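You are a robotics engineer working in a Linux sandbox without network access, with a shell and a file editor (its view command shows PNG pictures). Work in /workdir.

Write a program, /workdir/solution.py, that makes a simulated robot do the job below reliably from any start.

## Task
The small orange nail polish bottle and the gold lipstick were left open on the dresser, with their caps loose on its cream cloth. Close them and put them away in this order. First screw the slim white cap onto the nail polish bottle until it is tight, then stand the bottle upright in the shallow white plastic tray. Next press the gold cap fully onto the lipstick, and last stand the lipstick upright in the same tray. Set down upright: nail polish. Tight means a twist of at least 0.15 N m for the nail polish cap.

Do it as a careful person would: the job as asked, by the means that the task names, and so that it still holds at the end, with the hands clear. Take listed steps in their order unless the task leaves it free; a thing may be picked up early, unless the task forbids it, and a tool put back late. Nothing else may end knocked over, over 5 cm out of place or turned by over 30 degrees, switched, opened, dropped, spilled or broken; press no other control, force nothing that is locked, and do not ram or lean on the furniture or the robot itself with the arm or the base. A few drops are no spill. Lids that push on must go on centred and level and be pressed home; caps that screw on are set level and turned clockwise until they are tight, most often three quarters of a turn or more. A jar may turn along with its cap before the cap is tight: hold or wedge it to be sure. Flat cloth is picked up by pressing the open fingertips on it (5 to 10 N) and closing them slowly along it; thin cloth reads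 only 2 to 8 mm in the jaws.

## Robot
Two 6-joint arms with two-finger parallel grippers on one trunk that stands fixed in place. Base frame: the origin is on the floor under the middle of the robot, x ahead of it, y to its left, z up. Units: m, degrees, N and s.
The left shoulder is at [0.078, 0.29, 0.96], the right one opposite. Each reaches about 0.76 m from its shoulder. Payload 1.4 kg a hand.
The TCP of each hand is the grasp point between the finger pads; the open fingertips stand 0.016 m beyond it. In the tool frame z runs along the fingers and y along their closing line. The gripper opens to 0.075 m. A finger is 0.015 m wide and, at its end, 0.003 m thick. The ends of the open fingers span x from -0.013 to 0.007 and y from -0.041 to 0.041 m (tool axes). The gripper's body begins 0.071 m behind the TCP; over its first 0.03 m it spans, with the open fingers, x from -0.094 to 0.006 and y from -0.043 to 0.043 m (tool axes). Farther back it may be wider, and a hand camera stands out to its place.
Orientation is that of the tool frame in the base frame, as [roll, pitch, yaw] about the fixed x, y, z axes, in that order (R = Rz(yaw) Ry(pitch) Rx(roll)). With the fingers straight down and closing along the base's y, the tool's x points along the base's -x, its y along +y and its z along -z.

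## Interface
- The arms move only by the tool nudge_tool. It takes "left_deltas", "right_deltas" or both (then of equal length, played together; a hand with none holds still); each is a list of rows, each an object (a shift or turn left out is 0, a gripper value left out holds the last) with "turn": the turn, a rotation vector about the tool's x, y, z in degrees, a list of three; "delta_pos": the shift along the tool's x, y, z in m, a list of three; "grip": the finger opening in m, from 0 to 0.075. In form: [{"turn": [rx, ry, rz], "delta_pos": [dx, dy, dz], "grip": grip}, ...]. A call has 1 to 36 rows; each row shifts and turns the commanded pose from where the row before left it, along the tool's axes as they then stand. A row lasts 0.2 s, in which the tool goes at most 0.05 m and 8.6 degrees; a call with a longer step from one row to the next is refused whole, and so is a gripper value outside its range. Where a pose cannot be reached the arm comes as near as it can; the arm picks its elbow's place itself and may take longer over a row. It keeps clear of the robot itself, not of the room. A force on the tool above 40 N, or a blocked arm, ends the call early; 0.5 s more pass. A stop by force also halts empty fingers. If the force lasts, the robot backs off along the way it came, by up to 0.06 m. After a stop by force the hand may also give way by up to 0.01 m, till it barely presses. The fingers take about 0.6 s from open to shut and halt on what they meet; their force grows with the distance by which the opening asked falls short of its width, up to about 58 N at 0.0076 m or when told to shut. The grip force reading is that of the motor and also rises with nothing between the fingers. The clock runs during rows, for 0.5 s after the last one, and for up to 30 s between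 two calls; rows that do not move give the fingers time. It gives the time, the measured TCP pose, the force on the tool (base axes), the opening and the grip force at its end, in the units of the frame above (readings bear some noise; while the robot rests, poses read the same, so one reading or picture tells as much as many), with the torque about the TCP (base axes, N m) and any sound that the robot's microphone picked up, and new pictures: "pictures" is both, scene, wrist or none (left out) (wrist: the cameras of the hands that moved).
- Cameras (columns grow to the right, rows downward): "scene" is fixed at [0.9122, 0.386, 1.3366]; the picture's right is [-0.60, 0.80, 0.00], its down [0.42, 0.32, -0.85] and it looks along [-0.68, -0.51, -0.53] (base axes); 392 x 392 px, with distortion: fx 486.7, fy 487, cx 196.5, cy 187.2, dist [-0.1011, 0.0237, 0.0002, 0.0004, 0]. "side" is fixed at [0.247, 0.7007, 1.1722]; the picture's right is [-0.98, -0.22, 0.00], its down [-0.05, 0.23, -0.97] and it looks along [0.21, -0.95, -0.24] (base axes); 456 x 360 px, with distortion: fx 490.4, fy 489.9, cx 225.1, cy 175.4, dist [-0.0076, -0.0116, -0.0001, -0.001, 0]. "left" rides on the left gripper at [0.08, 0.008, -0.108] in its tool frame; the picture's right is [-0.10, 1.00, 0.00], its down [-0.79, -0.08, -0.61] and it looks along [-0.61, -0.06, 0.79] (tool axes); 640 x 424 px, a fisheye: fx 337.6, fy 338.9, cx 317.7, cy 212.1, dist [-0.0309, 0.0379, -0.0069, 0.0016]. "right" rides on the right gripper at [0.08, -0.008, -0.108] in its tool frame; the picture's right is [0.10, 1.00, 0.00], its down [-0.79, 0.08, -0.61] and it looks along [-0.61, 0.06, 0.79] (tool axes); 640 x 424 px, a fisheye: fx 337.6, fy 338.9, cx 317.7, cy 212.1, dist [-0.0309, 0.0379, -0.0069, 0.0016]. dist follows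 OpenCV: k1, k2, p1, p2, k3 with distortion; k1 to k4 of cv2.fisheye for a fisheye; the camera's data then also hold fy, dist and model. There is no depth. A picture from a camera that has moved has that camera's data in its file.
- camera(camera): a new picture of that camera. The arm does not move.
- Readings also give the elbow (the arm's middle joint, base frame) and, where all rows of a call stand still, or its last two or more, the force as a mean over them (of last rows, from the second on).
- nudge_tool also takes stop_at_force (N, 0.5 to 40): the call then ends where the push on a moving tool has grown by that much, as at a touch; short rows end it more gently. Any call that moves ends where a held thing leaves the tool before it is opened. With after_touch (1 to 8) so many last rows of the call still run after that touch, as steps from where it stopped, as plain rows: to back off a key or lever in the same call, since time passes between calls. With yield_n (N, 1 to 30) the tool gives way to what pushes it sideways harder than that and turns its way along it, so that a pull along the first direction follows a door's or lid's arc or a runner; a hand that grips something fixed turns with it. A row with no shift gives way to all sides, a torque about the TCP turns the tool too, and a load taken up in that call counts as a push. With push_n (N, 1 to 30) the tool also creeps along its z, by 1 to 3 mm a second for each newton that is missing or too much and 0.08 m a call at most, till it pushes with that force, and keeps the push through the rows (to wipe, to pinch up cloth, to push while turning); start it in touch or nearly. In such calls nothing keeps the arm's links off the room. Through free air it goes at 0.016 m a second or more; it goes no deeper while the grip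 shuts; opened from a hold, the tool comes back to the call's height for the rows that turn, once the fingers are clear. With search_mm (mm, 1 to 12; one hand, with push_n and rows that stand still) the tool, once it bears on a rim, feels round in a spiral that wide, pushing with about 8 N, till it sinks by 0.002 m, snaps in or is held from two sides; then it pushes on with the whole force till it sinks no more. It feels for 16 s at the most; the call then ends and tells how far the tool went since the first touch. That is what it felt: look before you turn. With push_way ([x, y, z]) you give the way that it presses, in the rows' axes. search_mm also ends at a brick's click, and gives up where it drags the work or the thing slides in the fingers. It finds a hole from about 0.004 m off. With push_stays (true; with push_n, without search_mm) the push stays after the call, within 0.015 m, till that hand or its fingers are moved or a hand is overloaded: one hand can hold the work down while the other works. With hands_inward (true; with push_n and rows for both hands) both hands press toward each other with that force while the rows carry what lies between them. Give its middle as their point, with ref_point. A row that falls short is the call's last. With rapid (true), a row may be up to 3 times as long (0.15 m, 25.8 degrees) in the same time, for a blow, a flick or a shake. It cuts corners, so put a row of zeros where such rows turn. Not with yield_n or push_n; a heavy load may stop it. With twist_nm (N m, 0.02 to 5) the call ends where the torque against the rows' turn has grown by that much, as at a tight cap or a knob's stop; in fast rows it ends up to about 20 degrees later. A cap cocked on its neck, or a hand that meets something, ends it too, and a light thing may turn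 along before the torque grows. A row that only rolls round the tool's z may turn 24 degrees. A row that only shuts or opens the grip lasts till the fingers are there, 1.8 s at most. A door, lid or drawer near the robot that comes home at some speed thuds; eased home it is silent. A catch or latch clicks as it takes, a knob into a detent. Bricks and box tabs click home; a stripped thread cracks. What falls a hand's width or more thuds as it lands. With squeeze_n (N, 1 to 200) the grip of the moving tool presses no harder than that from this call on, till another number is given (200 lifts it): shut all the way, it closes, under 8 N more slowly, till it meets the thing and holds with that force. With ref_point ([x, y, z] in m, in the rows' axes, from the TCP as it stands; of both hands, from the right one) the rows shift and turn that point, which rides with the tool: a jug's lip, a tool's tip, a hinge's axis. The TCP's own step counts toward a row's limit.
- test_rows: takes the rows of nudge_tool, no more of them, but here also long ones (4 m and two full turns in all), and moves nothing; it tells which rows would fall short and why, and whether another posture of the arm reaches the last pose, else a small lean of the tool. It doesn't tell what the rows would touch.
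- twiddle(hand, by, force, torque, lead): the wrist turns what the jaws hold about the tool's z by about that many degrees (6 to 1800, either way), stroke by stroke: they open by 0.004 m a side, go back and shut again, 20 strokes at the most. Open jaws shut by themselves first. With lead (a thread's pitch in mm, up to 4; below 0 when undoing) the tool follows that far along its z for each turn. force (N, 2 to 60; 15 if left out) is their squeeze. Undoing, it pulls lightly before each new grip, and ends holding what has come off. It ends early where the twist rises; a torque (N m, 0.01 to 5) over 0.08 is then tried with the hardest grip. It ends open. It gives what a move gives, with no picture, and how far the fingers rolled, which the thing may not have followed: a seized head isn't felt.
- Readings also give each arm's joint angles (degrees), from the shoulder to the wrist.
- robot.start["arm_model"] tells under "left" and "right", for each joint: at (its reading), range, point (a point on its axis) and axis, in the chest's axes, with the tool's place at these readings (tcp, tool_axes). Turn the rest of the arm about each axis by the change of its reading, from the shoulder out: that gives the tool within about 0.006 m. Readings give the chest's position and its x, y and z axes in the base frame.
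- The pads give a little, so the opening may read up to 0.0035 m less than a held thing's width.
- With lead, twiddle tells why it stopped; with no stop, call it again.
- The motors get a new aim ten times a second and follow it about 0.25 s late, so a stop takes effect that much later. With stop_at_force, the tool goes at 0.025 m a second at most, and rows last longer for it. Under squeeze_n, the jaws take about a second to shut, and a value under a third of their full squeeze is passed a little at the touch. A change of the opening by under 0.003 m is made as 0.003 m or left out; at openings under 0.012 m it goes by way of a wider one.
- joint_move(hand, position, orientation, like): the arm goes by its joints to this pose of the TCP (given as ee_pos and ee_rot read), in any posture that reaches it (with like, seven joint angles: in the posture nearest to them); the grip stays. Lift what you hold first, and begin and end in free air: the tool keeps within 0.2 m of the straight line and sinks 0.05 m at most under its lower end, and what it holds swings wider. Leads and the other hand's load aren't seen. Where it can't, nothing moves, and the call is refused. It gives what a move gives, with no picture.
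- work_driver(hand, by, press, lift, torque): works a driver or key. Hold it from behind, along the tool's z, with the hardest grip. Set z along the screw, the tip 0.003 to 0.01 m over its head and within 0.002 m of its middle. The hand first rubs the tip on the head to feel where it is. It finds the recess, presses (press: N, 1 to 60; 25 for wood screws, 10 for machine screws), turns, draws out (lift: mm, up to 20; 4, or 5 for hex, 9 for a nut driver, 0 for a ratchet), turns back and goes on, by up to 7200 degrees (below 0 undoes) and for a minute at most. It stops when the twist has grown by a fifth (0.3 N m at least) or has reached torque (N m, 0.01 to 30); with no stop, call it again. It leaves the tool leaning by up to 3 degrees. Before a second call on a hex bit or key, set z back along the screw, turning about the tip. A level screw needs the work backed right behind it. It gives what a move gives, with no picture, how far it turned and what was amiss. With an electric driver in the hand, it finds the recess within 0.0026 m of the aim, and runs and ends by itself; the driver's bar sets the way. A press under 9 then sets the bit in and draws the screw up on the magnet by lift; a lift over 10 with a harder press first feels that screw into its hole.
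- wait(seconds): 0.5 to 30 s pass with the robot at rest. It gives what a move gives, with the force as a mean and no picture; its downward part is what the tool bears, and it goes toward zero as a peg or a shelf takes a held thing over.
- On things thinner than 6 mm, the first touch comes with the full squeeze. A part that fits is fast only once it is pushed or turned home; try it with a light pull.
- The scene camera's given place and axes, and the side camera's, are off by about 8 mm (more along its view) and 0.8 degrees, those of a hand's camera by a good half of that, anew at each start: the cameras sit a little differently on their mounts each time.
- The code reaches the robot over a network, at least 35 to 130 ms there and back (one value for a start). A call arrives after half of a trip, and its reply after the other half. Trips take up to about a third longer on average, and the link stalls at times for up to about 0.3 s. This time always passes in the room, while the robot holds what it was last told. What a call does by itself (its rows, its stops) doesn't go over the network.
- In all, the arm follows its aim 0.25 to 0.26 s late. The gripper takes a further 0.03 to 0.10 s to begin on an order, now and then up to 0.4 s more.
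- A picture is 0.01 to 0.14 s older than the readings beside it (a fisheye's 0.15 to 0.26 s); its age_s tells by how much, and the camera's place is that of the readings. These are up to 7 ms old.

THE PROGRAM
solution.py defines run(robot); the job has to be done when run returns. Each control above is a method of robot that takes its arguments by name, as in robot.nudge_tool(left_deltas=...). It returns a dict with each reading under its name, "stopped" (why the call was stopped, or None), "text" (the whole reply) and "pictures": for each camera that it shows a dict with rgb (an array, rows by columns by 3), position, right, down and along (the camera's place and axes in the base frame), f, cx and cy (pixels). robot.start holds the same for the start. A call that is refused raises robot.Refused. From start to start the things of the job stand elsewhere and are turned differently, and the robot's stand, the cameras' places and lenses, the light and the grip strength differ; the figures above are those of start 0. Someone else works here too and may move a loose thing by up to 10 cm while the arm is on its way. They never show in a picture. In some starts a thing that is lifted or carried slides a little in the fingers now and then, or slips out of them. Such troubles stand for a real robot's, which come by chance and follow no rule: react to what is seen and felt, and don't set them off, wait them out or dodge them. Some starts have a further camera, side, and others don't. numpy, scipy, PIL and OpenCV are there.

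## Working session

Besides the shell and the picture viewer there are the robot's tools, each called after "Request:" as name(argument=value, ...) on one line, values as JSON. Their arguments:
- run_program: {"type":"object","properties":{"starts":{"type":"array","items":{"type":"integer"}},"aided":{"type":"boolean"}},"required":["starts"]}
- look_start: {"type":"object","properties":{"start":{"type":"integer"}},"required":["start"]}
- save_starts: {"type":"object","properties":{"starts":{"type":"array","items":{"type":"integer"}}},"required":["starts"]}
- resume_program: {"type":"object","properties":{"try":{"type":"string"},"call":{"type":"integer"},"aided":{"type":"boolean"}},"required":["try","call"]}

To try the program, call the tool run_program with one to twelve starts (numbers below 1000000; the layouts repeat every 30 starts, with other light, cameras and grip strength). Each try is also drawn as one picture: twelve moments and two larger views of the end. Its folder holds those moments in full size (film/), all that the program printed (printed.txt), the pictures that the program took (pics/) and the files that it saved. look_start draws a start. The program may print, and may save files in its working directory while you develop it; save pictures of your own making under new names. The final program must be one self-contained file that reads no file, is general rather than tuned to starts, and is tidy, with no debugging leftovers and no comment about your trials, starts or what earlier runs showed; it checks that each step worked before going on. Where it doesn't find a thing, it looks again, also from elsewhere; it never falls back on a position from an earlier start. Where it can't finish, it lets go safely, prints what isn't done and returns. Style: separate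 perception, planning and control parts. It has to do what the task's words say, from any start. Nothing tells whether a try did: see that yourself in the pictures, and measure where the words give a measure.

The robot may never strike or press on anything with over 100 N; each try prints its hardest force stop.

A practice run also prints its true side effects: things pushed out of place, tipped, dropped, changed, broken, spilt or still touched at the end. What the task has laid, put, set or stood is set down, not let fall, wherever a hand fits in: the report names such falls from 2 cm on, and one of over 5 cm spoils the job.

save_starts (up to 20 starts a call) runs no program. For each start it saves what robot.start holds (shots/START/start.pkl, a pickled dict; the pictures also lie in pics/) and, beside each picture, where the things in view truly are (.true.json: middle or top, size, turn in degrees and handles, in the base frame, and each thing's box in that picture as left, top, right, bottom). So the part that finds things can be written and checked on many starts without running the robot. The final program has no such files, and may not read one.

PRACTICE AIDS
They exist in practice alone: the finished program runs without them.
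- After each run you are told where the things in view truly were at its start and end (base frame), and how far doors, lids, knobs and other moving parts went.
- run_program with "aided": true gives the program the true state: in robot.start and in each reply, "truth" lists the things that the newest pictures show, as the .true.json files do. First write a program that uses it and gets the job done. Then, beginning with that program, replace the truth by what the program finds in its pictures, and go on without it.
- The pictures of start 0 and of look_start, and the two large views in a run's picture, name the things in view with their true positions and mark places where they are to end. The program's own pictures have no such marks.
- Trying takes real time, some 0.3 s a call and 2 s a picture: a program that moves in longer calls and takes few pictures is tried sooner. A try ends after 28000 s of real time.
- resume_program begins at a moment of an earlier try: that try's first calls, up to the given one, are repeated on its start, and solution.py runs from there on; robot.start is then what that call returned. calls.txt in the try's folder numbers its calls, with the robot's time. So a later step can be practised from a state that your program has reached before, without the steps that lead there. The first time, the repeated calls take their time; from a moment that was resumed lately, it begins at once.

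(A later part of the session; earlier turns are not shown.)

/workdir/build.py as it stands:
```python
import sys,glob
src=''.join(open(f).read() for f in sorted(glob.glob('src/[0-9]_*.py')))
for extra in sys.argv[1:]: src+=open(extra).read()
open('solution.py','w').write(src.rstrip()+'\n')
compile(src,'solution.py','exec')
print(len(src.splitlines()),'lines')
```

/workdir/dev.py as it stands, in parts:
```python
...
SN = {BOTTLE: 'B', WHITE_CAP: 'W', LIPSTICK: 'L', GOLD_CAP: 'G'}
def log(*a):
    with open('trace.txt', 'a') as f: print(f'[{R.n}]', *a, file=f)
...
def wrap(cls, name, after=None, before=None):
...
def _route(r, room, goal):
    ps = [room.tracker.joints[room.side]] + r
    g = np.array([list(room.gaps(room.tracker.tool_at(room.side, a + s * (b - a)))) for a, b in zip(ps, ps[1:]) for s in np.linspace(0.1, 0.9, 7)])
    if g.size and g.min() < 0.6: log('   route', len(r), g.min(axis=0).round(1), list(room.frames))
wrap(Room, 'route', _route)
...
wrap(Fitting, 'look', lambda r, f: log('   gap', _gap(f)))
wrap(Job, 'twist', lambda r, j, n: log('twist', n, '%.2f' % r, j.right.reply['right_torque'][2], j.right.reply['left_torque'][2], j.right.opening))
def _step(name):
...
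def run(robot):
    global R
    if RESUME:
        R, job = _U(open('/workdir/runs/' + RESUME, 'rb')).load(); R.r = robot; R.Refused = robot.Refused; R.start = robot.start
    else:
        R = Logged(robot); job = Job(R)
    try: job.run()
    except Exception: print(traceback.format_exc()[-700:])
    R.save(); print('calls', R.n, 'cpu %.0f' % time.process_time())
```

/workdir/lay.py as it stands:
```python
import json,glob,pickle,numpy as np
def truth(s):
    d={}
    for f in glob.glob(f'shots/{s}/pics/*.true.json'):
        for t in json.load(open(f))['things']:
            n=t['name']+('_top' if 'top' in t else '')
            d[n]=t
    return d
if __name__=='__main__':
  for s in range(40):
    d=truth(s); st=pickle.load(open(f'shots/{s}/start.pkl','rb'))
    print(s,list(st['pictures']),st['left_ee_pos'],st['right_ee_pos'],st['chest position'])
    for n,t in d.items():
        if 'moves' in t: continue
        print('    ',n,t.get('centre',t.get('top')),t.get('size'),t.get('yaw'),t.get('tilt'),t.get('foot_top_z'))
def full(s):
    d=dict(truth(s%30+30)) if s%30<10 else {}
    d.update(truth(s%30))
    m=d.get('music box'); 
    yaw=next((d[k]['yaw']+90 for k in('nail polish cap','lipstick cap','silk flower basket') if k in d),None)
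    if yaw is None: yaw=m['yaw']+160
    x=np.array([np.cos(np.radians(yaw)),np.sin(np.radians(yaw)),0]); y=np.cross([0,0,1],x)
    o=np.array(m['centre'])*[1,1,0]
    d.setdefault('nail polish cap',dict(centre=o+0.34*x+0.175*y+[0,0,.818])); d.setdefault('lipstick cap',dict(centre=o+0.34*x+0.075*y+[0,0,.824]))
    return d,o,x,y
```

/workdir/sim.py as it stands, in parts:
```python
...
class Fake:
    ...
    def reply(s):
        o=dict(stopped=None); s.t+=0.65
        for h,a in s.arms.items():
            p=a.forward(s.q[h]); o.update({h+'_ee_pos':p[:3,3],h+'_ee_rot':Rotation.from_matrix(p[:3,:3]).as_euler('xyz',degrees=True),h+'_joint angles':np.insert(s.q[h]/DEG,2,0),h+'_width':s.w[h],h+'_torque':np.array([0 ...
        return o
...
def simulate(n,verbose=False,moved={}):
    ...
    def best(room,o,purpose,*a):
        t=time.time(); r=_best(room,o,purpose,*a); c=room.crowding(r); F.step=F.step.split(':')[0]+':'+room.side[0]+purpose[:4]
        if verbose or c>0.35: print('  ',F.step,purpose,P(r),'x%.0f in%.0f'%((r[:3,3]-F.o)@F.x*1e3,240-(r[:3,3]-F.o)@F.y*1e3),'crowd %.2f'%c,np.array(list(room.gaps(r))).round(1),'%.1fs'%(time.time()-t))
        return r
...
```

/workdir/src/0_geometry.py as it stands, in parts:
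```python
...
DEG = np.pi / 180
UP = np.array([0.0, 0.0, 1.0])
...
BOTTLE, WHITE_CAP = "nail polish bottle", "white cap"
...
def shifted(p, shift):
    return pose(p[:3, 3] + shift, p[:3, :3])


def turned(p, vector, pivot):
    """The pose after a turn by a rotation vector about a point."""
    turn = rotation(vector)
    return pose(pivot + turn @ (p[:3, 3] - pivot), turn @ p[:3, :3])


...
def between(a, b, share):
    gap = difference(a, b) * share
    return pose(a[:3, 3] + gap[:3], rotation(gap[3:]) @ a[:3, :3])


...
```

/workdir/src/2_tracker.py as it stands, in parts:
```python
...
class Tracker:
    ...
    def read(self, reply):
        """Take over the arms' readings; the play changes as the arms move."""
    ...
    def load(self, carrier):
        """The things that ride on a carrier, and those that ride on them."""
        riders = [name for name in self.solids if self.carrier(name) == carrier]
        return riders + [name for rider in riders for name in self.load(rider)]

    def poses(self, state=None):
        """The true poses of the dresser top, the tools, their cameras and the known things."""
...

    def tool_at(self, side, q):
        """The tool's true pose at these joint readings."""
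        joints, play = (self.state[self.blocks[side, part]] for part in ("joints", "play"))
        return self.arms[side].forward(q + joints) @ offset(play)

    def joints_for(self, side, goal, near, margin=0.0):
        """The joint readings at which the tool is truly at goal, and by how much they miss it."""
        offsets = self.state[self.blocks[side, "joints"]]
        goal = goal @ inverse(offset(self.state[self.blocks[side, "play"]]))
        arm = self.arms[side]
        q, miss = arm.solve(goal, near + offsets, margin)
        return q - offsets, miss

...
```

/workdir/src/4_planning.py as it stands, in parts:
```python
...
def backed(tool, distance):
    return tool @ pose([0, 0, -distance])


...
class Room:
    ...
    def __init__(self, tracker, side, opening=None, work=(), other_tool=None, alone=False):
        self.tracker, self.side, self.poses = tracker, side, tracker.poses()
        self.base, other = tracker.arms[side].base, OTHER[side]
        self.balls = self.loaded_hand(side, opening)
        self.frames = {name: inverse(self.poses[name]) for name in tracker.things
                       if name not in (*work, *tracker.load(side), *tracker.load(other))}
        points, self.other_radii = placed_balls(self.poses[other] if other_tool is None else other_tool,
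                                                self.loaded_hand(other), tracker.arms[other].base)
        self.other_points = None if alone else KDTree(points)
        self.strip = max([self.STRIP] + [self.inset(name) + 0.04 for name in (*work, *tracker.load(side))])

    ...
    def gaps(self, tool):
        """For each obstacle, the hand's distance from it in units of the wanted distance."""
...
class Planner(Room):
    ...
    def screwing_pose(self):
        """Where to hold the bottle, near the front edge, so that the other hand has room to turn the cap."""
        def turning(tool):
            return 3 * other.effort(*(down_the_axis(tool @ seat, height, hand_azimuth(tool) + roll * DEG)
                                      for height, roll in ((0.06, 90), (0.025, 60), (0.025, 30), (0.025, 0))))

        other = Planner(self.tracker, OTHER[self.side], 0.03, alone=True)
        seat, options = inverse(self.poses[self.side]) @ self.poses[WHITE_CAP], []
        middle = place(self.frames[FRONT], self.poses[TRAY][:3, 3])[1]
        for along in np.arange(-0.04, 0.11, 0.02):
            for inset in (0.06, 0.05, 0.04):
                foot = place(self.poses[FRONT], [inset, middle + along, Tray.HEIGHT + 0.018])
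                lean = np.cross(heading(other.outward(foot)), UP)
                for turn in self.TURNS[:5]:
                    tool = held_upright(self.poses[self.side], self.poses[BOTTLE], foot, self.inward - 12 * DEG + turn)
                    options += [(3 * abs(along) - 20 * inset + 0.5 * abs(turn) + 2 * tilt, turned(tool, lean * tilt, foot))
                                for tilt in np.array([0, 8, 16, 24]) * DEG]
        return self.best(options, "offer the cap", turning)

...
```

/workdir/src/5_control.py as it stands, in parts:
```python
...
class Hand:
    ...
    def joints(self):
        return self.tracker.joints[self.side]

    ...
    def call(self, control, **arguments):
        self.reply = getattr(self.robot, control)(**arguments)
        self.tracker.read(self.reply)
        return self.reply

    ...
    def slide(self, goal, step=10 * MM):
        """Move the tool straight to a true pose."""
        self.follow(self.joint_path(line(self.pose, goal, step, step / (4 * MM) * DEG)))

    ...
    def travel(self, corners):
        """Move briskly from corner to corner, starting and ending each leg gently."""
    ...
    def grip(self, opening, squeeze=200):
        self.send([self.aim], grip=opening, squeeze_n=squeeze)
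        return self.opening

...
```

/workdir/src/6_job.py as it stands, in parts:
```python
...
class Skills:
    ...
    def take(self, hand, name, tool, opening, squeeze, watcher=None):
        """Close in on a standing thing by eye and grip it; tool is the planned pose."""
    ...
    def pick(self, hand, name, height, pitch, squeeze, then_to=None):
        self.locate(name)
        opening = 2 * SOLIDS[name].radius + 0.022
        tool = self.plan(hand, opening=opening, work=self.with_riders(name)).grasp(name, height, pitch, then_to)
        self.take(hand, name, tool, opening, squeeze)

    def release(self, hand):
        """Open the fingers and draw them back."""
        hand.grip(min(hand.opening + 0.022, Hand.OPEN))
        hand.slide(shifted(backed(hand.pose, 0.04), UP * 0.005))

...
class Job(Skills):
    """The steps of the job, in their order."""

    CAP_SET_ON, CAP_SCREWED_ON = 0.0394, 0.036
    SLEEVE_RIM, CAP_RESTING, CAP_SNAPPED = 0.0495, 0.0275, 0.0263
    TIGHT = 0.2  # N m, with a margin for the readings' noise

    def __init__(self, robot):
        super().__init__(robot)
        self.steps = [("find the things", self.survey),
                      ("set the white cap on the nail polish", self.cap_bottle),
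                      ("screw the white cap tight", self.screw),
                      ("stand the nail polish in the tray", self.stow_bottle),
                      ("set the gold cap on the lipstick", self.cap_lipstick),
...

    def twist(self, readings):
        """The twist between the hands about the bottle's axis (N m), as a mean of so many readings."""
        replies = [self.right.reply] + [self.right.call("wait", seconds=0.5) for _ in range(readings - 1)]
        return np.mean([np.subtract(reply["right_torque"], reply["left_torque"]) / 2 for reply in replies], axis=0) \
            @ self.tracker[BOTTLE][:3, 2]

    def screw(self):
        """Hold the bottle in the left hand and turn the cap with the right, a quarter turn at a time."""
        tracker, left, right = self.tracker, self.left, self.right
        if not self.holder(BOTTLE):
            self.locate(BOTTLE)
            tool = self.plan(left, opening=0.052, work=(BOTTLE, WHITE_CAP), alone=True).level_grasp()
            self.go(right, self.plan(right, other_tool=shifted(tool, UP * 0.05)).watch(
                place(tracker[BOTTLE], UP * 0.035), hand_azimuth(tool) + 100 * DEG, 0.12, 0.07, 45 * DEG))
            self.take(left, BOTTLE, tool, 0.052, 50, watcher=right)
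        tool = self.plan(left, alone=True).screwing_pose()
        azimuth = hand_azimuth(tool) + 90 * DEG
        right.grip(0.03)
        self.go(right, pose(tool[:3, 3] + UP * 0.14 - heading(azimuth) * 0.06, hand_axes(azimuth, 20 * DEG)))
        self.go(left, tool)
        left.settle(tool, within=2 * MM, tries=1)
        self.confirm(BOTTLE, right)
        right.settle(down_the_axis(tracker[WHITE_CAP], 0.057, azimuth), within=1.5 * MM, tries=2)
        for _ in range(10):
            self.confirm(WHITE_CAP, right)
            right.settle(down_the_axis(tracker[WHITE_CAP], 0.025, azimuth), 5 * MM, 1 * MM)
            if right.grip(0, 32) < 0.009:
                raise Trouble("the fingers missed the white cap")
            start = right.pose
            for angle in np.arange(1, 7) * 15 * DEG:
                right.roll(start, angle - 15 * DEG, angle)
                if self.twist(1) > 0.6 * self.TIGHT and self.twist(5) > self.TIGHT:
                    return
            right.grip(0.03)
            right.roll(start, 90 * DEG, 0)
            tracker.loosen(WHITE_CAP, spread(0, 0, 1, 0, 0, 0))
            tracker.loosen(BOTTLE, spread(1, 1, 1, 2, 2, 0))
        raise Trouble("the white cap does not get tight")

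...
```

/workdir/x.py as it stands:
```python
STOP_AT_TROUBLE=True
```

```bash
cd /workdir && export OMP_NUM_THREADS=1; (python3 sim.py $(seq 2 15) > /tmp/s1.txt 2>&1 & python3 sim.py $(seq 16 29) > /tmp/s2.txt 2>&1; wait); cat /tmp/s1.txt /tmp/s2.txt | grep -v '^Done' | cut -c1-200
```

```text
2 t202 flow 8(cap_lipstick:rlook) top 4(stow_lipstick:lbrin)
3 t201 flow 13(stow_lipstick:lbrin) top 3(cap_lipstick:rlook)
Trying to stand the nail polish in the tray: the left hand cannot reach [ 0.32 -0.04  0.88]
Traceback (most recent call last):
  File "<string>", line 1644, in run
  File "/workdir/sim.py", line 62, in <lambda>
    job.steps=[(st[0],(lambda g=g:g(job)),*st[2:]) if getattr(st[1],'__name__','')==name else st for st in job.steps]
                                  ~^^^^^
  File "/workdir/sim.py", line 61, in g
    def g(j,f=f,name=name): F.step=name; F.work=(BOTTLE,WHITE_CAP) if name in('cap_bottle','screw','stow_bottle') else (LIPSTICK,GOLD_CAP); return f(j)
                                                                                                                                                   ~^^^
  File "<string>", line 1597, in stow_bottle
  File "<string>", line 1403, in release
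  File "<string>", line 1240, in slide
  File "<string>", line 1234, in joint_path
lg.Trouble: the left hand cannot reach [ 0.32 -0.04  0.88]

During handling of the above exception, another exception occurred:

Traceback (most recent call last):
  File "/workdir/sim.py", line 71, in <module>
    SNAP[:]=[False]*('nosnap' in sys.argv); simulate(n,v)
                                            ~~~~~~~~^^^^^
  File "/workdir/sim.py", line 64, in simulate
    job.run()
    ~~~~~~~^^
  File "<string>", line 1650, in run
  File "<string>", line 1638, in regroup
  File "<string>", line 1403, in release
  File "<string>", line 1240, in slide
  File "<string>", line 1234, in joint_path
lg.Trouble: the left hand cannot reach [ 0.32 -0.04  0.88]
16 t205 flow 8(stow_lipstick:lbrin)
17 t201 top 2(cap_lipstick:rlook)
18 t205 flow 11(cap_lipstick:rlook)
19 t201 top 3(cap_lipstick:rlook) tray 14(stow_lipstick:lbrin)
20 t202 tray 14(stow_lipstick:lbrin)
21 t201 flow 12(stow_lipstick:lbrin) top 2(cap_lipstick:rlook) tray 14(stow_lipstick:lbrin)
Trying to stand the nail polish in the tray: the left hand cannot reach [0.36 0.01 0.87]
Traceback (most recent call last):
  File "<string>", line 1644, in run
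  File "/workdir/sim.py", line 62, in <lambda>
    job.steps=[(st[0],(lambda g=g:g(job)),*st[2:]) if getattr(st[1],'__name__','')==name else st for st in job.steps]
                                  ~^^^^^
  File "/workdir/sim.py", line 61, in g
    def g(j,f=f,name=name): F.step=name; F.work=(BOTTLE,WHITE_CAP) if name in('cap_bottle','screw','stow_bottle') else (LIPSTICK,GOLD_CAP); return f(j)
                                                                                                                                                   ~^^^
  File "<string>", line 1597, in stow_bottle
  File "<string>", line 1403, in release
  File "<string>", line 1240, in slide
  File "<string>", line 1234, in joint_path
lg.Trouble: the left hand cannot reach [0.36 0.01 0.87]

During handling of the above exception, another exception occurred:

Traceback (most recent call last):
  File "/workdir/sim.py", line 71, in <module>
    SNAP[:]=[False]*('nosnap' in sys.argv); simulate(n,v)
                                            ~~~~~~~~^^^^^
  File "/workdir/sim.py", line 64, in simulate
    job.run()
    ~~~~~~~^^
  File "<string>", line 1650, in run
  File "<string>", line 1638, in regroup
  File "<string>", line 1403, in release
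  File "<string>", line 1240, in slide
  File "<string>", line 1234, in joint_path
lg.Trouble: the left hand cannot reach [0.36 0.01 0.87]
```

```bash
cd /workdir && cat > ed.py <<'EOF'
def sub(p,a,b,n=1):
    p={'g':'src/0_geometry.py','i':'src/1_images.py','t':'src/2_tracker.py','f':'src/3_finding.py','p':'src/4_planning.py','c':'src/5_control.py','j':'src/6_job.py'}.get(p,p)
    s=open(p).read(); assert s.count(a)>=1,(p,a); assert n==0 or s.count(a)==1,('many',a); open(p,'w').write(s.replace(a,b))
def span(p,a,b,new):
    p={'g':'src/0_geometry.py','i':'src/1_images.py','t':'src/2_tracker.py','f':'src/3_finding.py','p':'src/4_planning.py','c':'src/5_control.py','j':'src/6_job.py'}.get(p,p)
    s=open(p).read(); i=s.index(a); j=s.index(b,i+1) if b else len(s); open(p,'w').write(s[:i]+new+s[j:])
EOF
python3 - <<'EOF'
from ed import *
sub('p','''                    options += [(3 * abs(along) - 20 * inset + 0.5 * abs(turn) + 2 * tilt, turned(tool, lean * tilt, foot))
                                for tilt in np.array([0, 8, 16, 24]) * DEG]''','''                    options += [(3 * abs(along) - 20 * inset + 0.5 * abs(turn) + 2 * tilt,
                                 turned(tool, lean * tilt, foot), backed(tool, self.STAND_OFF))
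                                for tilt in np.array([0, 8, 16, 24]) * DEG]''')
sub('j',"        hand.slide(shifted(backed(hand.pose, 0.04), UP * 0.005))","        hand.travel([shifted(backed(hand.pose, 0.04), UP * 0.005)])")
sub('j','''        self.take(hand, name, tool, opening, squeeze)
''','''        self.take(hand, name, tool, opening, squeeze)
        hand.travel([shifted(hand.pose, UP * 0.015)])
''')
sub('j','''            self.take(left, BOTTLE, tool, 0.052, 50, watcher=right)
''','''            self.take(left, BOTTLE, tool, 0.052, 50, watcher=right)
            left.travel([shifted(left.pose, UP * 0.015)])
''')
sub('sim.py',"if verbose or c>0.35:","if verbose or c>0.35 or 'offer' in purpose:")
EOF
export OMP_NUM_THREADS=1; (python3 sim.py $(seq 0 14) > /tmp/s1.txt 2>&1 & python3 sim.py $(seq 15 29) > /tmp/s2.txt 2>&1; wait); cat /tmp/s1.txt /tmp/s2.txt | grep -v '^Done' | sed 's/screw:loffe offer the cap//; s/\[.*\]//' | paste - - | cut -c1-200
```

```text
    (369 -69 870 az-71 p85) x36 in44 crowd 0.00  0.9s	0 t204 hand 8(stow_lipstick:lbrin)
    (357 -102 870 az-72 p85) x42 in44 crowd 0.00  0.6s	1 t211 flow 10(stow_lipstick:lbrin)
    (413 -0 870 az-75 p82) x43 in44 crowd 0.00  2.4s	2 t207 flow 9(cap_lipstick:rlook) tray 14(stow_lipstick:lbrin)
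    (353 -119 870 az-63 p85) x42 in43 crowd 0.00  0.3s	3 t203 flow 13(stow_lipstick:lbrin) tray 14(stow_lipstick:lbrin)
    (372 -44 870 az-78 p85) x43 in44 crowd 0.00  1.1s	4 t208 top 4(stow_lipstick:lbrin)
    (357 -70 870 az-75 p85) x43 in44 crowd 0.00  0.6s	5 t206 
    (374 -113 870 az-59 p85) x41 in43 crowd 0.00  0.3s	6 t202 tray 14(stow_lipstick:lbrin)
    (367 -27 870 az-78 p81) x41 in54 crowd 0.00  4.6s	7 t210 flow 10(cap_lipstick:rlook)
    (368 -28 870 az-74 p82) x35 in44 crowd 0.00  2.5s	8 t206 flow 4(cap_lipstick:rlook)
    (365 -48 870 az-76 p85) x24 in44 crowd 0.00  1.4s	9 t207 flow 11(stow_lipstick:lbrin)
    (367 -81 870 az-28 p85) x38 in43 crowd 0.00  0.8s	10 t202 flow 14(cap_lipstick:rlook)
    (371 -14 870 az-78 p81) x42 in54 crowd 0.00  4.5s	11 t205 flow 12(stow_lipstick:lbrin)
    (358 -136 870 az-62 p85) x41 in43 crowd 0.00  0.2s	12 t209 flow 13(stow_lipstick:lbrin) tray 14(stow_lipstick:lbrin)
   screw:lhold hold the bottle (459 -6 817 az-90 p85) x163 in49 crowd 0.47  0.1s	    (371 -87 869 az-69 p85) x43 in44 crowd 0.00  0.6s
13 t209 flow 10(stow_lipstick:lbrin) tray 8(screw:rlook)	    (383 -95 870 az-58 p85) x42 in43 crowd 0.00  0.3s
14 t203 flow 13(stow_lipstick:lbrin) hand 11(stow_lipstick:lbrin)	    (368 -41 870 az-79 p85) x3 in44 crowd 0.00  1.7s
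15 t210 flow 13(stow_lipstick:lbrin) hand 8(screw:rlook) tray 14(stow_lipstick:lbrin)	    (381 -3 870 az-74 p82) x72 in44 crowd 0.00  3.5s
16 t207 flow 8(stow_lipstick:lbrin)	    (357 -65 870 az-75 p85) x63 in44 crowd 0.00  0.9s
17 t206 	    (379 -65 870 az-70 p85) x43 in44 crowd 0.00  0.6s
18 t208 flow 10(cap_lipstick:rlook) tray 13(stow_lipstick:lbrin)	    (375 -44 870 az-71 p82) x40 in43 crowd 0.00  1.8s
19 t205 	    (341 -87 870 az-33 p85) x39 in43 crowd 0.00  0.8s
20 t202 tray 14(stow_lipstick:lbrin)	    (429 -32 870 az-66 p83) x39 in43 crowd 0.00  1.8s
21 t208 flow 12(stow_lipstick:lbrin)	    (424 74 870 az-66 p80) x137 in43 crowd 0.04  5.5s
22 t207 	    (381 -64 870 az-68 p85) x-6 in44 crowd 0.00  0.6s
23 t205 	    (317 -101 870 az-82 p85) x-14 in44 crowd 0.00  1.0s
24 t207 flow 1(stow_lipstick:lbrin) hand 11(stow_bottle:llook)	    (372 -51 870 az-74 p85) x44 in44 crowd 0.00  1.0s
25 t204 flow 8(cap_lipstick:rlook)	    (364 -129 870 az-60 p85) x41 in43 crowd 0.00  0.3s
26 t205 miss -2(stow_lipstick:lbrin) flow 1(stow_lipstick:lbrin)	    (369 -46 870 az-78 p85) x3 in44 crowd 0.00  1.6s
27 t206 flow 13(stow_lipstick:lbrin) tray 14(stow_lipstick:lbrin)	    (347 -52 870 az-79 p85) x43 in54 crowd 0.00  4.4s
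28 t208 flow 12(stow_lipstick:lbrin)	    (375 -29 870 az-73 p82) x60 in44 crowd 0.00  2.5s
29 t206 flow 12(stow_lipstick:lbrin)	
```

```bash
cd /workdir && python3 - <<'EOF'
from ed import *
sub('p',"for name in (*work, *tracker.load(side))])","for name in work])")
sub('j',"opening=0.052,","opening=0.047,")
sub('j',"tool, 0.052, 50,","tool, 0.047, 55,")
span('j','    def twist(','    def screw(','''    def twists(self, readings):
        """The twist about the bottle's axis (N m) in the turning and in the holding hand, each a mean of readings."""
        replies = [self.right.reply] + [self.right.call("wait", seconds=0.5) for _ in range(readings - 1)]
        torques = np.mean([[reply["right_torque"], reply["left_torque"]] for reply in replies], axis=0)
        return torques @ self.tracker[BOTTLE][:3, 2] * [1, -1]

    def is_tight(self):
        """Whether the cap resists the turning hand, and the holding hand feels that too."""
        if self.twists(1).mean() < 0.55 * self.TIGHT:
            return False
        twists = self.twists(5)
        return twists.mean() > self.TIGHT and twists.min() > 0.6 * self.TIGHT

''')
sub('j',"if self.twist(1) > 0.6 * self.TIGHT and self.twist(5) > self.TIGHT:","if self.is_tight():")
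sub('j',"right.grip(0, 32)","right.grip(0, 45)")
sub('j',"TIGHT = 0.2 ","TIGHT = 0.24 ")
sub('dev.py',"wrap(Job, 'twist', lambda r, j, n: log('twist', n, '%.2f' % r, j.right.reply['right_torque'][2], j.right.reply['left_torque'][2], j.right.opening))","wrap(Job, 'twists', lambda r, j, n: log('twist', n, r.round(2), j.right.opening, 'F', j.right.reply['right_ft_force'], j.right.reply['left_ft_force']))")
sub('dev.py',"    except Exception: print(traceback.format_exc()[-700:])","    except SystemError: pass\n    except Exception: print(traceback.format_exc()[-500:])")
EOF
python3 sim.py 24 26 13; python3 build.py dev.py x.py
```

```text
   screw:loffe offer the cap (317 -101 870 az-82 p85) x-14 in44 crowd 0.00 [11.9 17.1  1.   3.3  4.4  5.8] 1.0s
Done.
24 t209 top 4(stow_lipstick:lbrin) hand 11(stow_bottle:llook) tray 5(stow_lipstick:lbrin)
   screw:loffe offer the cap (364 -129 870 az-60 p85) x41 in43 crowd 0.00 [10.1 16.2  1.   6.5  4.4  5.1] 0.3s
Done.
26 t208 miss -3(stow_lipstick:lbrin) flow 1(stow_lipstick:lbrin) top 3(stow_lipstick:lbrin) tray 14(stow_lipstick:lbrin)
   screw:lhold hold the bottle (459 -6 817 az-90 p85) x163 in49 crowd 0.36 [ 5.8  8.5  0.5  0.7  3.9 13.2] 0.1s
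   screw:loffe offer the cap (371 -87 869 az-69 p85) x43 in44 crowd 0.00 [10.2 15.3  1.   5.3  4.4  6.6] 0.6s
Done.
13 t210 flow 6(stow_lipstick:lbrin) top 1(stow_lipstick:lbrin) tray 9(screw:rlook)
1764 lines
```

Request:
run_program(starts=[0,1,2,3,4,5,7,11,13,22], aided=true)

```text
start 0: the program ran to its end; ended at 0 s after 0 calls; force stops 0; side effects: none; picture: runs/024_start0/film.png
truly, at the start (base frame, m): nail polish middle [0.498, 0.042, 0.824], turned 34.0 degrees; pod tray top [0.376, -0.111, 0.806], turned -146.0 degrees; lipstick middle [0.57, -0.04, 0.835], turned -131.0 degrees; pod tray middle [0.376, -0.111, 0.819], turned -146.0 degrees; music box winding key middle [0.403, -0.202, 0.842], turned to -0.0 degrees (shut 0.0, open 360.0); music box swan middle [0.474, -0.236, 0.915], turned to 0.1 degrees (shut 0.0, open 360.0); music box middle [0.476, -0.238, 0.835], turned -117.0 degrees; nail polish cap middle [0.604, 0.122, 0.818], turned -47.0 degrees; lipstick cap middle [0.672, 0.049, 0.824], turned -47.0 degrees; silk flower basket middle [0.598, -0.247, 0.961], turned -47.0 degrees
truly, at the end (base frame, m): nail polish middle [0.498, 0.042, 0.824], turned 34.0 degrees; pod tray top [0.376, -0.111, 0.806], turned -146.0 degrees; lipstick middle [0.57, -0.04, 0.835], turned -131.0 degrees; pod tray middle [0.376, -0.111, 0.819], turned -146.0 degrees; music box winding key middle [0.403, -0.202, 0.842], turned to -0.0 degrees (shut 0.0, open 360.0); music box swan middle [0.474, -0.236, 0.915], turned to 0.1 degrees (shut 0.0, open 360.0); music box middle [0.476, -0.238, 0.835], turned -117.0 degrees; nail polish cap middle [0.604, 0.122, 0.818], turned -47.0 degrees; lipstick cap middle [0.672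, 0.049, 0.824], turned -47.0 degrees; silk flower basket middle [0.598, -0.247, 0.961], turned -47.0 degrees
truly, parts that move: music box winding key turns from 0 (shut) to 360 (open) degrees: -0 at the start, -0 to -0 on the way, -0 at the end; music box swan turns from 0 (shut) to 360 (open) degrees: 0.1 at the start, 0.1 to 0.1 on the way, 0.1 at the end
           ~~~~~~~~~~~~~~~~~~~~~~~~~~~~~~~~^^^^^^
  File "solution.py", line 1713, in g
    if after: after(r, *a, **k)
              ~~~~~^^^^^^^^^^^^
  File "solution.py", line 1733, in _route
    g = np.array([list(room.gaps(room.tracker.tool_at(room.side, a + s * (b - a)))) for a, b in zip(ps, ps[1:]) for s in np.linspace(0.1, 0.9, 7)])
                                                                          ~~^~~
ValueError: operands could not be broadcast together with shapes (4,4) (6,) 

calls 0 cpu 1

start 1: the program ran to its end; ended at 0 s after 0 calls; force stops 0; side effects: none; picture: runs/024_start1/film.png
truly, at the start (base frame, m): nail polish middle [0.477, -0.027, 0.824], turned 153.0 degrees; pod tray top [0.383, -0.135, 0.806], turned 42.0 degrees; lipstick middle [0.569, -0.102, 0.835], turned -48.0 degrees; music box winding key middle [0.386, -0.238, 0.842], turned to -0.0 degrees (shut 0.0, open 360.0); music box swan middle [0.456, -0.275, 0.915], turned to 0.1 degrees (shut 0.0, open 360.0); pod tray middle [0.383, -0.135, 0.819], turned 42.0 degrees; music box middle [0.457, -0.276, 0.835], turned -118.0 degrees; silk flower basket middle [0.58, -0.288, 0.961], turned -48.0 degrees; nail polish cap middle [0.593, 0.081, 0.818], turned -48.0 degrees; lipstick cap middle [0.66, 0.007, 0.824], turned -48.0 degrees
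truly, at the end (base frame, m): nail polish middle [0.477, -0.027, 0.824], turned 153.0 degrees; pod tray top [0.383, -0.135, 0.806], turned 42.0 degrees; lipstick middle [0.569, -0.102, 0.835], turned -48.0 degrees; music box winding key middle [0.386, -0.238, 0.842], turned to -0.0 degrees (shut 0.0, open 360.0); music box swan middle [0.456, -0.275, 0.915], turned to 0.1 degrees (shut 0.0, open 360.0); pod tray middle [0.383, -0.135, 0.819], turned 42.0 degrees; music box middle [0.457, -0.276, 0.835], turned -118.0 degrees; silk flower basket middle [0.58, -0.288, 0.961], turned -48.0 degrees; nail polish cap middle [0.593, 0.081, 0.818], turned -48.0 degrees; lipstick cap middle [0.66, 0.007, 0.824], turned -48.0 degrees
truly, parts that move: music box winding key turns from 0 (shut) to 360 (open) degrees: -0 at the start, -0 to -0 on the way, -0 at the end; music box swan turns from 0 (shut) to 360 (open) degrees: 0.1 at the start, 0.1 to 0.1 on the way, 0.1 at the end
           ~~~~~~~~~~~~~~~~~~~~~~~~~~~~~~~~^^^^^^
  File "solution.py", line 1713, in g
    if after: after(r, *a, **k)
              ~~~~~^^^^^^^^^^^^
  File "solution.py", line 1733, in _route
    g = np.array([list(room.gaps(room.tracker.tool_at(room.side, a + s * (b - a)))) for a, b in zip(ps, ps[1:]) for s in np.linspace(0.1, 0.9, 7)])
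                                                                          ~~^~~
ValueError: operands could not be broadcast together with shapes (4,4) (6,) 

calls 0 cpu 1

start 2: the program ran to its end; ended at 0 s after 0 calls; force stops 0; side effects: none; picture: runs/024_start2/film.png
truly, at the start (base frame, m): nail polish middle [0.519, 0.122, 0.824], turned -22.0 degrees; pod tray top [0.444, -0.028, 0.806], turned 51.0 degrees; lipstick middle [0.575, 0.016, 0.835], turned 19.0 degrees; music box winding key middle [0.462, -0.13, 0.842], turned to -0.0 degrees (shut 0.0, open 360.0); pod tray middle [0.444, -0.028, 0.819], turned 51.0 degrees; music box swan middle [0.537, -0.155, 0.915], turned to 0.1 degrees (shut 0.0, open 360.0); music box middle [0.538, -0.157, 0.835], turned -109.0 degrees; nail polish cap middle [0.619, 0.217, 0.818], turned -39.0 degrees; lipstick cap middle [0.696, 0.154, 0.824], turned -39.0 degrees
truly, at the end (base frame, m): nail polish middle [0.519, 0.122, 0.824], turned -22.0 degrees; pod tray top [0.444, -0.028, 0.806], turned 51.0 degrees; lipstick middle [0.575, 0.016, 0.835], turned 19.0 degrees; music box winding key middle [0.462, -0.13, 0.842], turned to -0.0 degrees (shut 0.0, open 360.0); pod tray middle [0.444, -0.028, 0.819], turned 51.0 degrees; music box swan middle [0.537, -0.155, 0.915], turned to 0.1 degrees (shut 0.0, open 360.0); music box middle [0.538, -0.157, 0.835], turned -109.0 degrees; nail polish cap middle [0.619, 0.217, 0.818], turned -39.0 degrees; lipstick cap middle [0.696, 0.154, 0.824], turned -39.0 degrees
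truly, parts that move: music box winding key turns from 0 (shut) to 360 (open) degrees: -0 at the start, -0 to -0 on the way, -0 at the end; music box swan turns from 0 (shut) to 360 (open) degrees: 0.1 at the start, 0.1 to 0.1 on the way, 0.1 at the end
           ~~~~~~~~~~~~~~~~~~~~~~~~~~~~~~~~^^^^^^
  File "solution.py", line 1713, in g
    if after: after(r, *a, **k)
              ~~~~~^^^^^^^^^^^^
  File "solution.py", line 1733, in _route
    g = np.array([list(room.gaps(room.tracker.tool_at(room.side, a + s * (b - a)))) for a, b in zip(ps, ps[1:]) for s in np.linspace(0.1, 0.9, 7)])
                                                                          ~~^~~
ValueError: operands could not be broadcast together with shapes (4,4) (6,) 

calls 0 cpu 1

start 3: the program ran to its end; ended at 0 s after 0 calls; force stops 0; side effects: none; picture: runs/024_start3/film.png
truly, at the start (base frame, m): nail polish middle [0.468, -0.054, 0.824], turned 11.0 degrees; pod tray top [0.378, -0.152, 0.806], turned 39.0 degrees; lipstick middle [0.566, -0.13, 0.835], turned -51.0 degrees; music box winding key middle [0.375, -0.256, 0.842], turned to -0.0 degrees (shut 0.0, open 360.0); music box swan middle [0.443, -0.296, 0.915], turned to 0.1 degrees (shut 0.0, open 360.0); pod tray middle [0.378, -0.152, 0.819], turned 39.0 degrees; music box middle [0.444, -0.298, 0.835], turned -121.0 degrees; silk flower basket middle [0.566, -0.316, 0.961], turned -51.0 degrees; nail polish cap middle [0.599, 0.051, 0.818], turned -51.0 degrees
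truly, at the end (base frame, m): nail polish middle [0.468, -0.054, 0.824], turned 11.0 degrees; pod tray top [0.378, -0.152, 0.806], turned 39.0 degrees; lipstick middle [0.566, -0.13, 0.835], turned -51.0 degrees; music box winding key middle [0.375, -0.256, 0.842], turned to -0.0 degrees (shut 0.0, open 360.0); music box swan middle [0.443, -0.296, 0.915], turned to 0.1 degrees (shut 0.0, open 360.0); pod tray middle [0.378, -0.152, 0.819], turned 39.0 degrees; music box middle [0.444, -0.298, 0.835], turned -121.0 degrees; silk flower basket middle [0.566, -0.316, 0.961], turned -51.0 degrees; nail polish cap middle [0.599, 0.051, 0.818], turned -51.0 degrees
truly, parts that move: music box winding key turns from 0 (shut) to 360 (open) degrees: -0 at the start, -0 to -0 on the way, -0 at the end; music box swan turns from 0 (shut) to 360 (open) degrees: 0.1 at the start, 0.1 to 0.1 on the way, 0.1 at the end
           ~~~~~~~~~~~~~~~~~~~~~~~~~~~~~~~~^^^^^^
  File "solution.py", line 1713, in g
    if after: after(r, *a, **k)
              ~~~~~^^^^^^^^^^^^
  File "solution.py", line 1733, in _route
    g = np.array([list(room.gaps(room.tracker.tool_at(room.side, a + s * (b - a)))) for a, b in zip(ps, ps[1:]) for s in np.linspace(0.1, 0.9, 7)])
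                                                                          ~~^~~
ValueError: operands could not be broadcast together with shapes (4,4) (6,) 

calls 0 cpu 1

start 4: the program ran to its end; ended at 0 s after 0 calls; force stops 0; side effects: none; picture: runs/024_start4/film.png
truly, at the start (base frame, m): nail polish middle [0.47, 0.039, 0.824], turned 7.0 degrees; pod tray top [0.4, -0.075, 0.806], turned 48.0 degrees; lipstick middle [0.581, -0.021, 0.835], turned -42.0 degrees; music box winding key middle [0.414, -0.177, 0.842], turned to -0.0 degrees (shut 0.0, open 360.0); pod tray middle [0.4, -0.075, 0.819], turned 48.0 degrees; music box swan middle [0.488, -0.205, 0.915], turned to 0.1 degrees (shut 0.0, open 360.0); music box middle [0.489, -0.207, 0.835], turned -112.0 degrees; nail polish cap middle [0.584, 0.163, 0.818], turned -42.0 degrees; lipstick cap middle [0.659, 0.097, 0.824], turned -42.0 degrees; silk flower basket middle [0.612, -0.205, 0.961], turned -42.0 degrees
truly, at the end (base frame, m): nail polish middle [0.47, 0.039, 0.824], turned 7.0 degrees; pod tray top [0.4, -0.075, 0.806], turned 48.0 degrees; lipstick middle [0.581, -0.021, 0.835], turned -42.0 degrees; music box winding key middle [0.414, -0.177, 0.842], turned to -0.0 degrees (shut 0.0, open 360.0); pod tray middle [0.4, -0.075, 0.819], turned 48.0 degrees; music box swan middle [0.488, -0.205, 0.915], turned to 0.1 degrees (shut 0.0, open 360.0); music box middle [0.489, -0.207, 0.835], turned -112.0 degrees; nail polish cap middle [0.584, 0.163, 0.818], turned -42.0 degrees; lipstick cap middle [0.659, 0.097, 0.824], turned -42.0 degrees; silk flower basket middle [0.612, -0.205, 0.961], turned -42.0 degrees
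truly, parts that move: music box winding key turns from 0 (shut) to 360 (open) degrees: -0 at the start, -0 to -0 on the way, -0 at the end; music box swan turns from 0 (shut) to 360 (open) degrees: 0.1 at the start, 0.1 to 0.1 on the way, 0.1 at the end
           ~~~~~~~~~~~~~~~~~~~~~~~~~~~~~~~~^^^^^^
  File "solution.py", line 1713, in g
    if after: after(r, *a, **k)
              ~~~~~^^^^^^^^^^^^
  File "solution.py", line 1733, in _route
    g = np.array([list(room.gaps(room.tracker.tool_at(room.side, a + s * (b - a)))) for a, b in zip(ps, ps[1:]) for s in np.linspace(0.1, 0.9, 7)])
                                                                          ~~^~~
ValueError: operands could not be broadcast together with shapes (4,4) (6,) 

calls 0 cpu 1

start 5: the program ran to its end; ended at 0 s after 0 calls; force stops 0; side effects: none; picture: runs/024_start5/film.png
truly, at the start (base frame, m): nail polish middle [0.475, 0.013, 0.824], turned -119.0 degrees; pod tray top [0.38, -0.104, 0.806], turned 39.0 degrees; lipstick middle [0.544, -0.068, 0.835], turned 141.0 degrees; music box winding key middle [0.377, -0.208, 0.842], turned to -0.0 degrees (shut 0.0, open 360.0); music box swan middle [0.446, -0.248, 0.915], turned to 0.1 degrees (shut 0.0, open 360.0); pod tray middle [0.38, -0.104, 0.819], turned 39.0 degrees; music box middle [0.447, -0.25, 0.835], turned -121.0 degrees; silk flower basket middle [0.568, -0.268, 0.961], turned -51.0 degrees; nail polish cap middle [0.602, 0.099, 0.818], turned -51.0 degrees; lipstick cap middle [0.664, 0.022, 0.824], turned -51.0 degrees
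truly, at the end (base frame, m): nail polish middle [0.475, 0.013, 0.824], turned -119.0 degrees; pod tray top [0.38, -0.104, 0.806], turned 39.0 degrees; lipstick middle [0.544, -0.068, 0.835], turned 141.0 degrees; music box winding key middle [0.377, -0.208, 0.842], turned to -0.0 degrees (shut 0.0, open 360.0); music box swan middle [0.446, -0.248, 0.915], turned to 0.1 degrees (shut 0.0, open 360.0); pod tray middle [0.38, -0.104, 0.819], turned 39.0 degrees; music box middle [0.447, -0.25, 0.835], turned -121.0 degrees; silk flower basket middle [0.568, -0.268, 0.961], turned -51.0 degrees; nail polish cap middle [0.602, 0.099, 0.818], turned -51.0 degrees; lipstick cap middle [0.664, 0.022, 0.824], turned -51.0 degrees
truly, parts that move: music box winding key turns from 0 (shut) to 360 (open) degrees: -0 at the start, -0 to -0 on the way, -0 at the end; music box swan turns from 0 (shut) to 360 (open) degrees: 0.1 at the start, 0.1 to 0.1 on the way, 0.1 at the end
           ~~~~~~~~~~~~~~~~~~~~~~~~~~~~~~~~^^^^^^
  File "solution.py", line 1713, in g
    if after: after(r, *a, **k)
              ~~~~~^^^^^^^^^^^^
  File "solution.py", line 1733, in _route
    g = np.array([list(room.gaps(room.tracker.tool_at(room.side, a + s * (b - a)))) for a, b in zip(ps, ps[1:]) for s in np.linspace(0.1, 0.9, 7)])
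                                                                          ~~^~~
ValueError: operands could not be broadcast together with shapes (4,4) (6,) 

calls 0 cpu 1

start 7: the program ran to its end; ended at 0 s after 0 calls; force stops 0; side effects: none; picture: runs/024_start7/film.png
truly, at the start (base frame, m): nail polish middle [0.504, 0.094, 0.824], turned -174.0 degrees; pod tray top [0.388, -0.049, 0.806], turned 48.0 degrees; lipstick middle [0.532, 0.001, 0.835], turned 139.0 degrees; music box winding key middle [0.402, -0.151, 0.842], turned to -0.0 degrees (shut 0.0, open 360.0); pod tray middle [0.388, -0.049, 0.819], turned 48.0 degrees; music box swan middle [0.476, -0.18, 0.915], turned to 0.1 degrees (shut 0.0, open 360.0); music box middle [0.477, -0.182, 0.835], turned -112.0 degrees; silk flower basket middle [0.6, -0.18, 0.961], turned -42.0 degrees
truly, at the end (base frame, m): nail polish middle [0.504, 0.094, 0.824], turned -174.0 degrees; pod tray top [0.388, -0.049, 0.806], turned 48.0 degrees; lipstick middle [0.532, 0.001, 0.835], turned 139.0 degrees; music box winding key middle [0.402, -0.151, 0.842], turned to -0.0 degrees (shut 0.0, open 360.0); pod tray middle [0.388, -0.049, 0.819], turned 48.0 degrees; music box swan middle [0.476, -0.18, 0.915], turned to 0.1 degrees (shut 0.0, open 360.0); music box middle [0.477, -0.182, 0.835], turned -112.0 degrees; silk flower basket middle [0.6, -0.18, 0.961], turned -42.0 degrees
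truly, parts that move: music box winding key turns from 0 (shut) to 360 (open) degrees: -0 at the start, -0 to -0 on the way, -0 at the end; music box swan turns from 0 (shut) to 360 (open) degrees: 0.1 at the start, 0.1 to 0.1 on the way, 0.1 at the end
           ~~~~~~~~~~~~~~~~~~~~~~~~~~~~~~~~^^^^^^
  File "solution.py", line 1713, in g
    if after: after(r, *a, **k)
              ~~~~~^^^^^^^^^^^^
  File "solution.py", line 1733, in _route
    g = np.array([list(room.gaps(room.tracker.tool_at(room.side, a + s * (b - a)))) for a, b in zip(ps, ps[1:]) for s in np.linspace(0.1, 0.9, 7)])
                                                                          ~~^~~
ValueError: operands could not be broadcast together with shapes (4,4) (6,) 

calls 0 cpu 1

start 11: the program ran to its end; ended at 0 s after 0 calls; force stops 0; side effects: none; picture: runs/024_start11/film.png
truly, at the start (base frame, m): nail polish middle [0.522, 0.093, 0.824], turned -176.0 degrees; pod tray top [0.393, -0.037, 0.806], turned 48.0 degrees; lipstick middle [0.574, 0.015, 0.835], turned -42.0 degrees; music box winding key middle [0.406, -0.139, 0.842], turned to -0.0 degrees (shut 0.0, open 360.0); pod tray middle [0.393, -0.037, 0.819], turned 48.0 degrees; music box swan middle [0.48, -0.168, 0.915], turned to 0.1 degrees (shut 0.0, open 360.0); music box middle [0.481, -0.17, 0.835], turned -112.0 degrees; nail polish cap middle [0.579, 0.199, 0.818], turned -42.0 degrees; lipstick cap middle [0.653, 0.132, 0.824], turned -42.0 degrees; silk flower basket middle [0.604, -0.169, 0.961], turned -42.0 degrees
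truly, at the end (base frame, m): nail polish middle [0.522, 0.093, 0.824], turned -176.0 degrees; pod tray top [0.393, -0.037, 0.806], turned 48.0 degrees; lipstick middle [0.574, 0.015, 0.835], turned -42.0 degrees; music box winding key middle [0.406, -0.139, 0.842], turned to -0.0 degrees (shut 0.0, open 360.0); pod tray middle [0.393, -0.037, 0.819], turned 48.0 degrees; music box swan middle [0.48, -0.168, 0.915], turned to 0.1 degrees (shut 0.0, open 360.0); music box middle [0.481, -0.17, 0.835], turned -112.0 degrees; nail polish cap middle [0.579, 0.199, 0.818], turned -42.0 degrees; lipstick cap middle [0.653, 0.132, 0.824], turned -42.0 degrees; silk flower basket middle [0.604, -0.169, 0.961], turned -42.0 degrees
truly, parts that move: music box winding key turns from 0 (shut) to 360 (open) degrees: -0 at the start, -0 to -0 on the way, -0 at the end; music box swan turns from 0 (shut) to 360 (open) degrees: 0.1 at the start, 0.1 to 0.1 on the way, 0.1 at the end
           ~~~~~~~~~~~~~~~~~~~~~~~~~~~~~~~~^^^^^^
  File "solution.py", line 1713, in g
    if after: after(r, *a, **k)
              ~~~~~^^^^^^^^^^^^
  File "solution.py", line 1733, in _route
    g = np.array([list(room.gaps(room.tracker.tool_at(room.side, a + s * (b - a)))) for a, b in zip(ps, ps[1:]) for s in np.linspace(0.1, 0.9, 7)])
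                                                                          ~~^~~
ValueError: operands could not be broadcast together with shapes (4,4) (6,) 

calls 0 cpu 1

start 13: the program ran to its end; ended at 0 s after 0 calls; force stops 0; side effects: none; picture: runs/024_start13/film.png
truly, at the start (base frame, m): nail polish middle [0.459, -0.013, 0.824], turned -129.0 degrees; pod tray top [0.398, -0.118, 0.806], turned 45.0 degrees; lipstick middle [0.582, -0.077, 0.835], turned -45.0 degrees; pod tray middle [0.398, -0.118, 0.819], turned 45.0 degrees; music box winding key middle [0.406, -0.222, 0.842], turned to -0.0 degrees (shut 0.0, open 360.0); music box swan middle [0.478, -0.254, 0.915], turned to 0.1 degrees (shut 0.0, open 360.0); music box middle [0.479, -0.256, 0.835], turned -115.0 degrees; nail polish cap middle [0.597, 0.107, 0.818], turned -45.0 degrees
truly, at the end (base frame, m): nail polish middle [0.459, -0.013, 0.824], turned -129.0 degrees; pod tray top [0.398, -0.118, 0.806], turned 45.0 degrees; lipstick middle [0.582, -0.077, 0.835], turned -45.0 degrees; pod tray middle [0.398, -0.118, 0.819], turned 45.0 degrees; music box winding key middle [0.406, -0.222, 0.842], turned to -0.0 degrees (shut 0.0, open 360.0); music box swan middle [0.478, -0.254, 0.915], turned to 0.1 degrees (shut 0.0, open 360.0); music box middle [0.479, -0.256, 0.835], turned -115.0 degrees; nail polish cap middle [0.597, 0.107, 0.818], turned -45.0 degrees
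truly, parts that move: music box winding key turns from 0 (shut) to 360 (open) degrees: -0 at the start, -0 to -0 on the way, -0 at the end; music box swan turns from 0 (shut) to 360 (open) degrees: 0.1 at the start, 0.1 to 0.1 on the way, 0.1 at the end
           ~~~~~~~~~~~~~~~~~~~~~~~~~~~~~~~~^^^^^^
  File "solution.py", line 1713, in g
    if after: after(r, *a, **k)
              ~~~~~^^^^^^^^^^^^
  File "solution.py", line 1733, in _route
    g = np.array([list(room.gaps(room.tracker.tool_at(room.side, a + s * (b - a)))) for a, b in zip(ps, ps[1:]) for s in np.linspace(0.1, 0.9, 7)])
                                                                          ~~^~~
ValueError: operands could not be broadcast together with shapes (4,4) (6,) 

calls 0 cpu 1

start 22: the program ran to its end; ended at 0 s after 0 calls; force stops 0; side effects: none; picture: runs/024_start22/film.png
truly, at the start (base frame, m): nail polish middle [0.488, 0.12, 0.824], turned -47.0 degrees; pod tray top [0.39, -0.028, 0.806], turned 49.0 degrees; lipstick middle [0.537, 0.031, 0.835], turned 101.0 degrees; music box winding key middle [0.406, -0.131, 0.842], turned to -0.0 degrees (shut 0.0, open 360.0); music box swan middle [0.48, -0.158, 0.915], turned to 0.1 degrees (shut 0.0, open 360.0); pod tray middle [0.39, -0.028, 0.819], turned 49.0 degrees; music box middle [0.482, -0.159, 0.835], turned -111.0 degrees; nail polish cap middle [0.57, 0.213, 0.818], turned -41.0 degrees; lipstick cap middle [0.646, 0.148, 0.824], turned -41.0 degrees; silk flower basket middle [0.605, -0.155, 0.961], turned -41.0 degrees
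truly, at the end (base frame, m): nail polish middle [0.488, 0.12, 0.824], turned -47.0 degrees; pod tray top [0.39, -0.028, 0.806], turned 49.0 degrees; lipstick middle [0.537, 0.031, 0.835], turned 101.0 degrees; music box winding key middle [0.406, -0.131, 0.842], turned to -0.0 degrees (shut 0.0, open 360.0); music box swan middle [0.48, -0.158, 0.915], turned to 0.1 degrees (shut 0.0, open 360.0); pod tray middle [0.39, -0.028, 0.819], turned 49.0 degrees; music box middle [0.482, -0.159, 0.835], turned -111.0 degrees; nail polish cap middle [0.57, 0.213, 0.818], turned -41.0 degrees; lipstick cap middle [0.646, 0.148, 0.824], turned -41.0 degrees; silk flower basket middle [0.605, -0.155, 0.961], turned -41.0 degrees
truly, parts that move: music box winding key turns from 0 (shut) to 360 (open) degrees: -0 at the start, -0 to -0 on the way, -0 at the end; music box swan turns from 0 (shut) to 360 (open) degrees: 0.1 at the start, 0.1 to 0.1 on the way, 0.1 at the end
           ~~~~~~~~~~~~~~~~~~~~~~~~~~~~~~~~^^^^^^
  File "solution.py", line 1713, in g
    if after: after(r, *a, **k)
              ~~~~~^^^^^^^^^^^^
  File "solution.py", line 1733, in _route
    g = np.array([list(room.gaps(room.tracker.tool_at(room.side, a + s * (b - a)))) for a, b in zip(ps, ps[1:]) for s in np.linspace(0.1, 0.9, 7)])
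                                                                          ~~^~~
ValueError: operands could not be broadcast together with shapes (4,4) (6,) 

calls 0 cpu 1
```

```bash
cd /workdir && python3 - <<'EOF'
from ed import *
sub('dev.py',"        if after: after(r, *a, **k)\n","        try:\n            if after: after(r, *a, **k)\n        except Exception as e: log('hook', name, repr(e))\n")
sub('dev.py',"    ps = [room.tracker.joints[room.side]] + r\n","    ps = [room.poses[room.side]] + r\n")
sub('dev.py',"room.gaps(room.tracker.tool_at(room.side, a + s * (b - a)))","room.gaps(between(a, b, s))")
sub('dev.py',"list(room.frames))","[SN.get(n, n[:4]) for n in room.frames])")
span('t','    def tool_at(','    def joints_for(','')
EOF
rm -rf runs/024_*; python3 build.py dev.py x.py
```

```text
1761 lines
```

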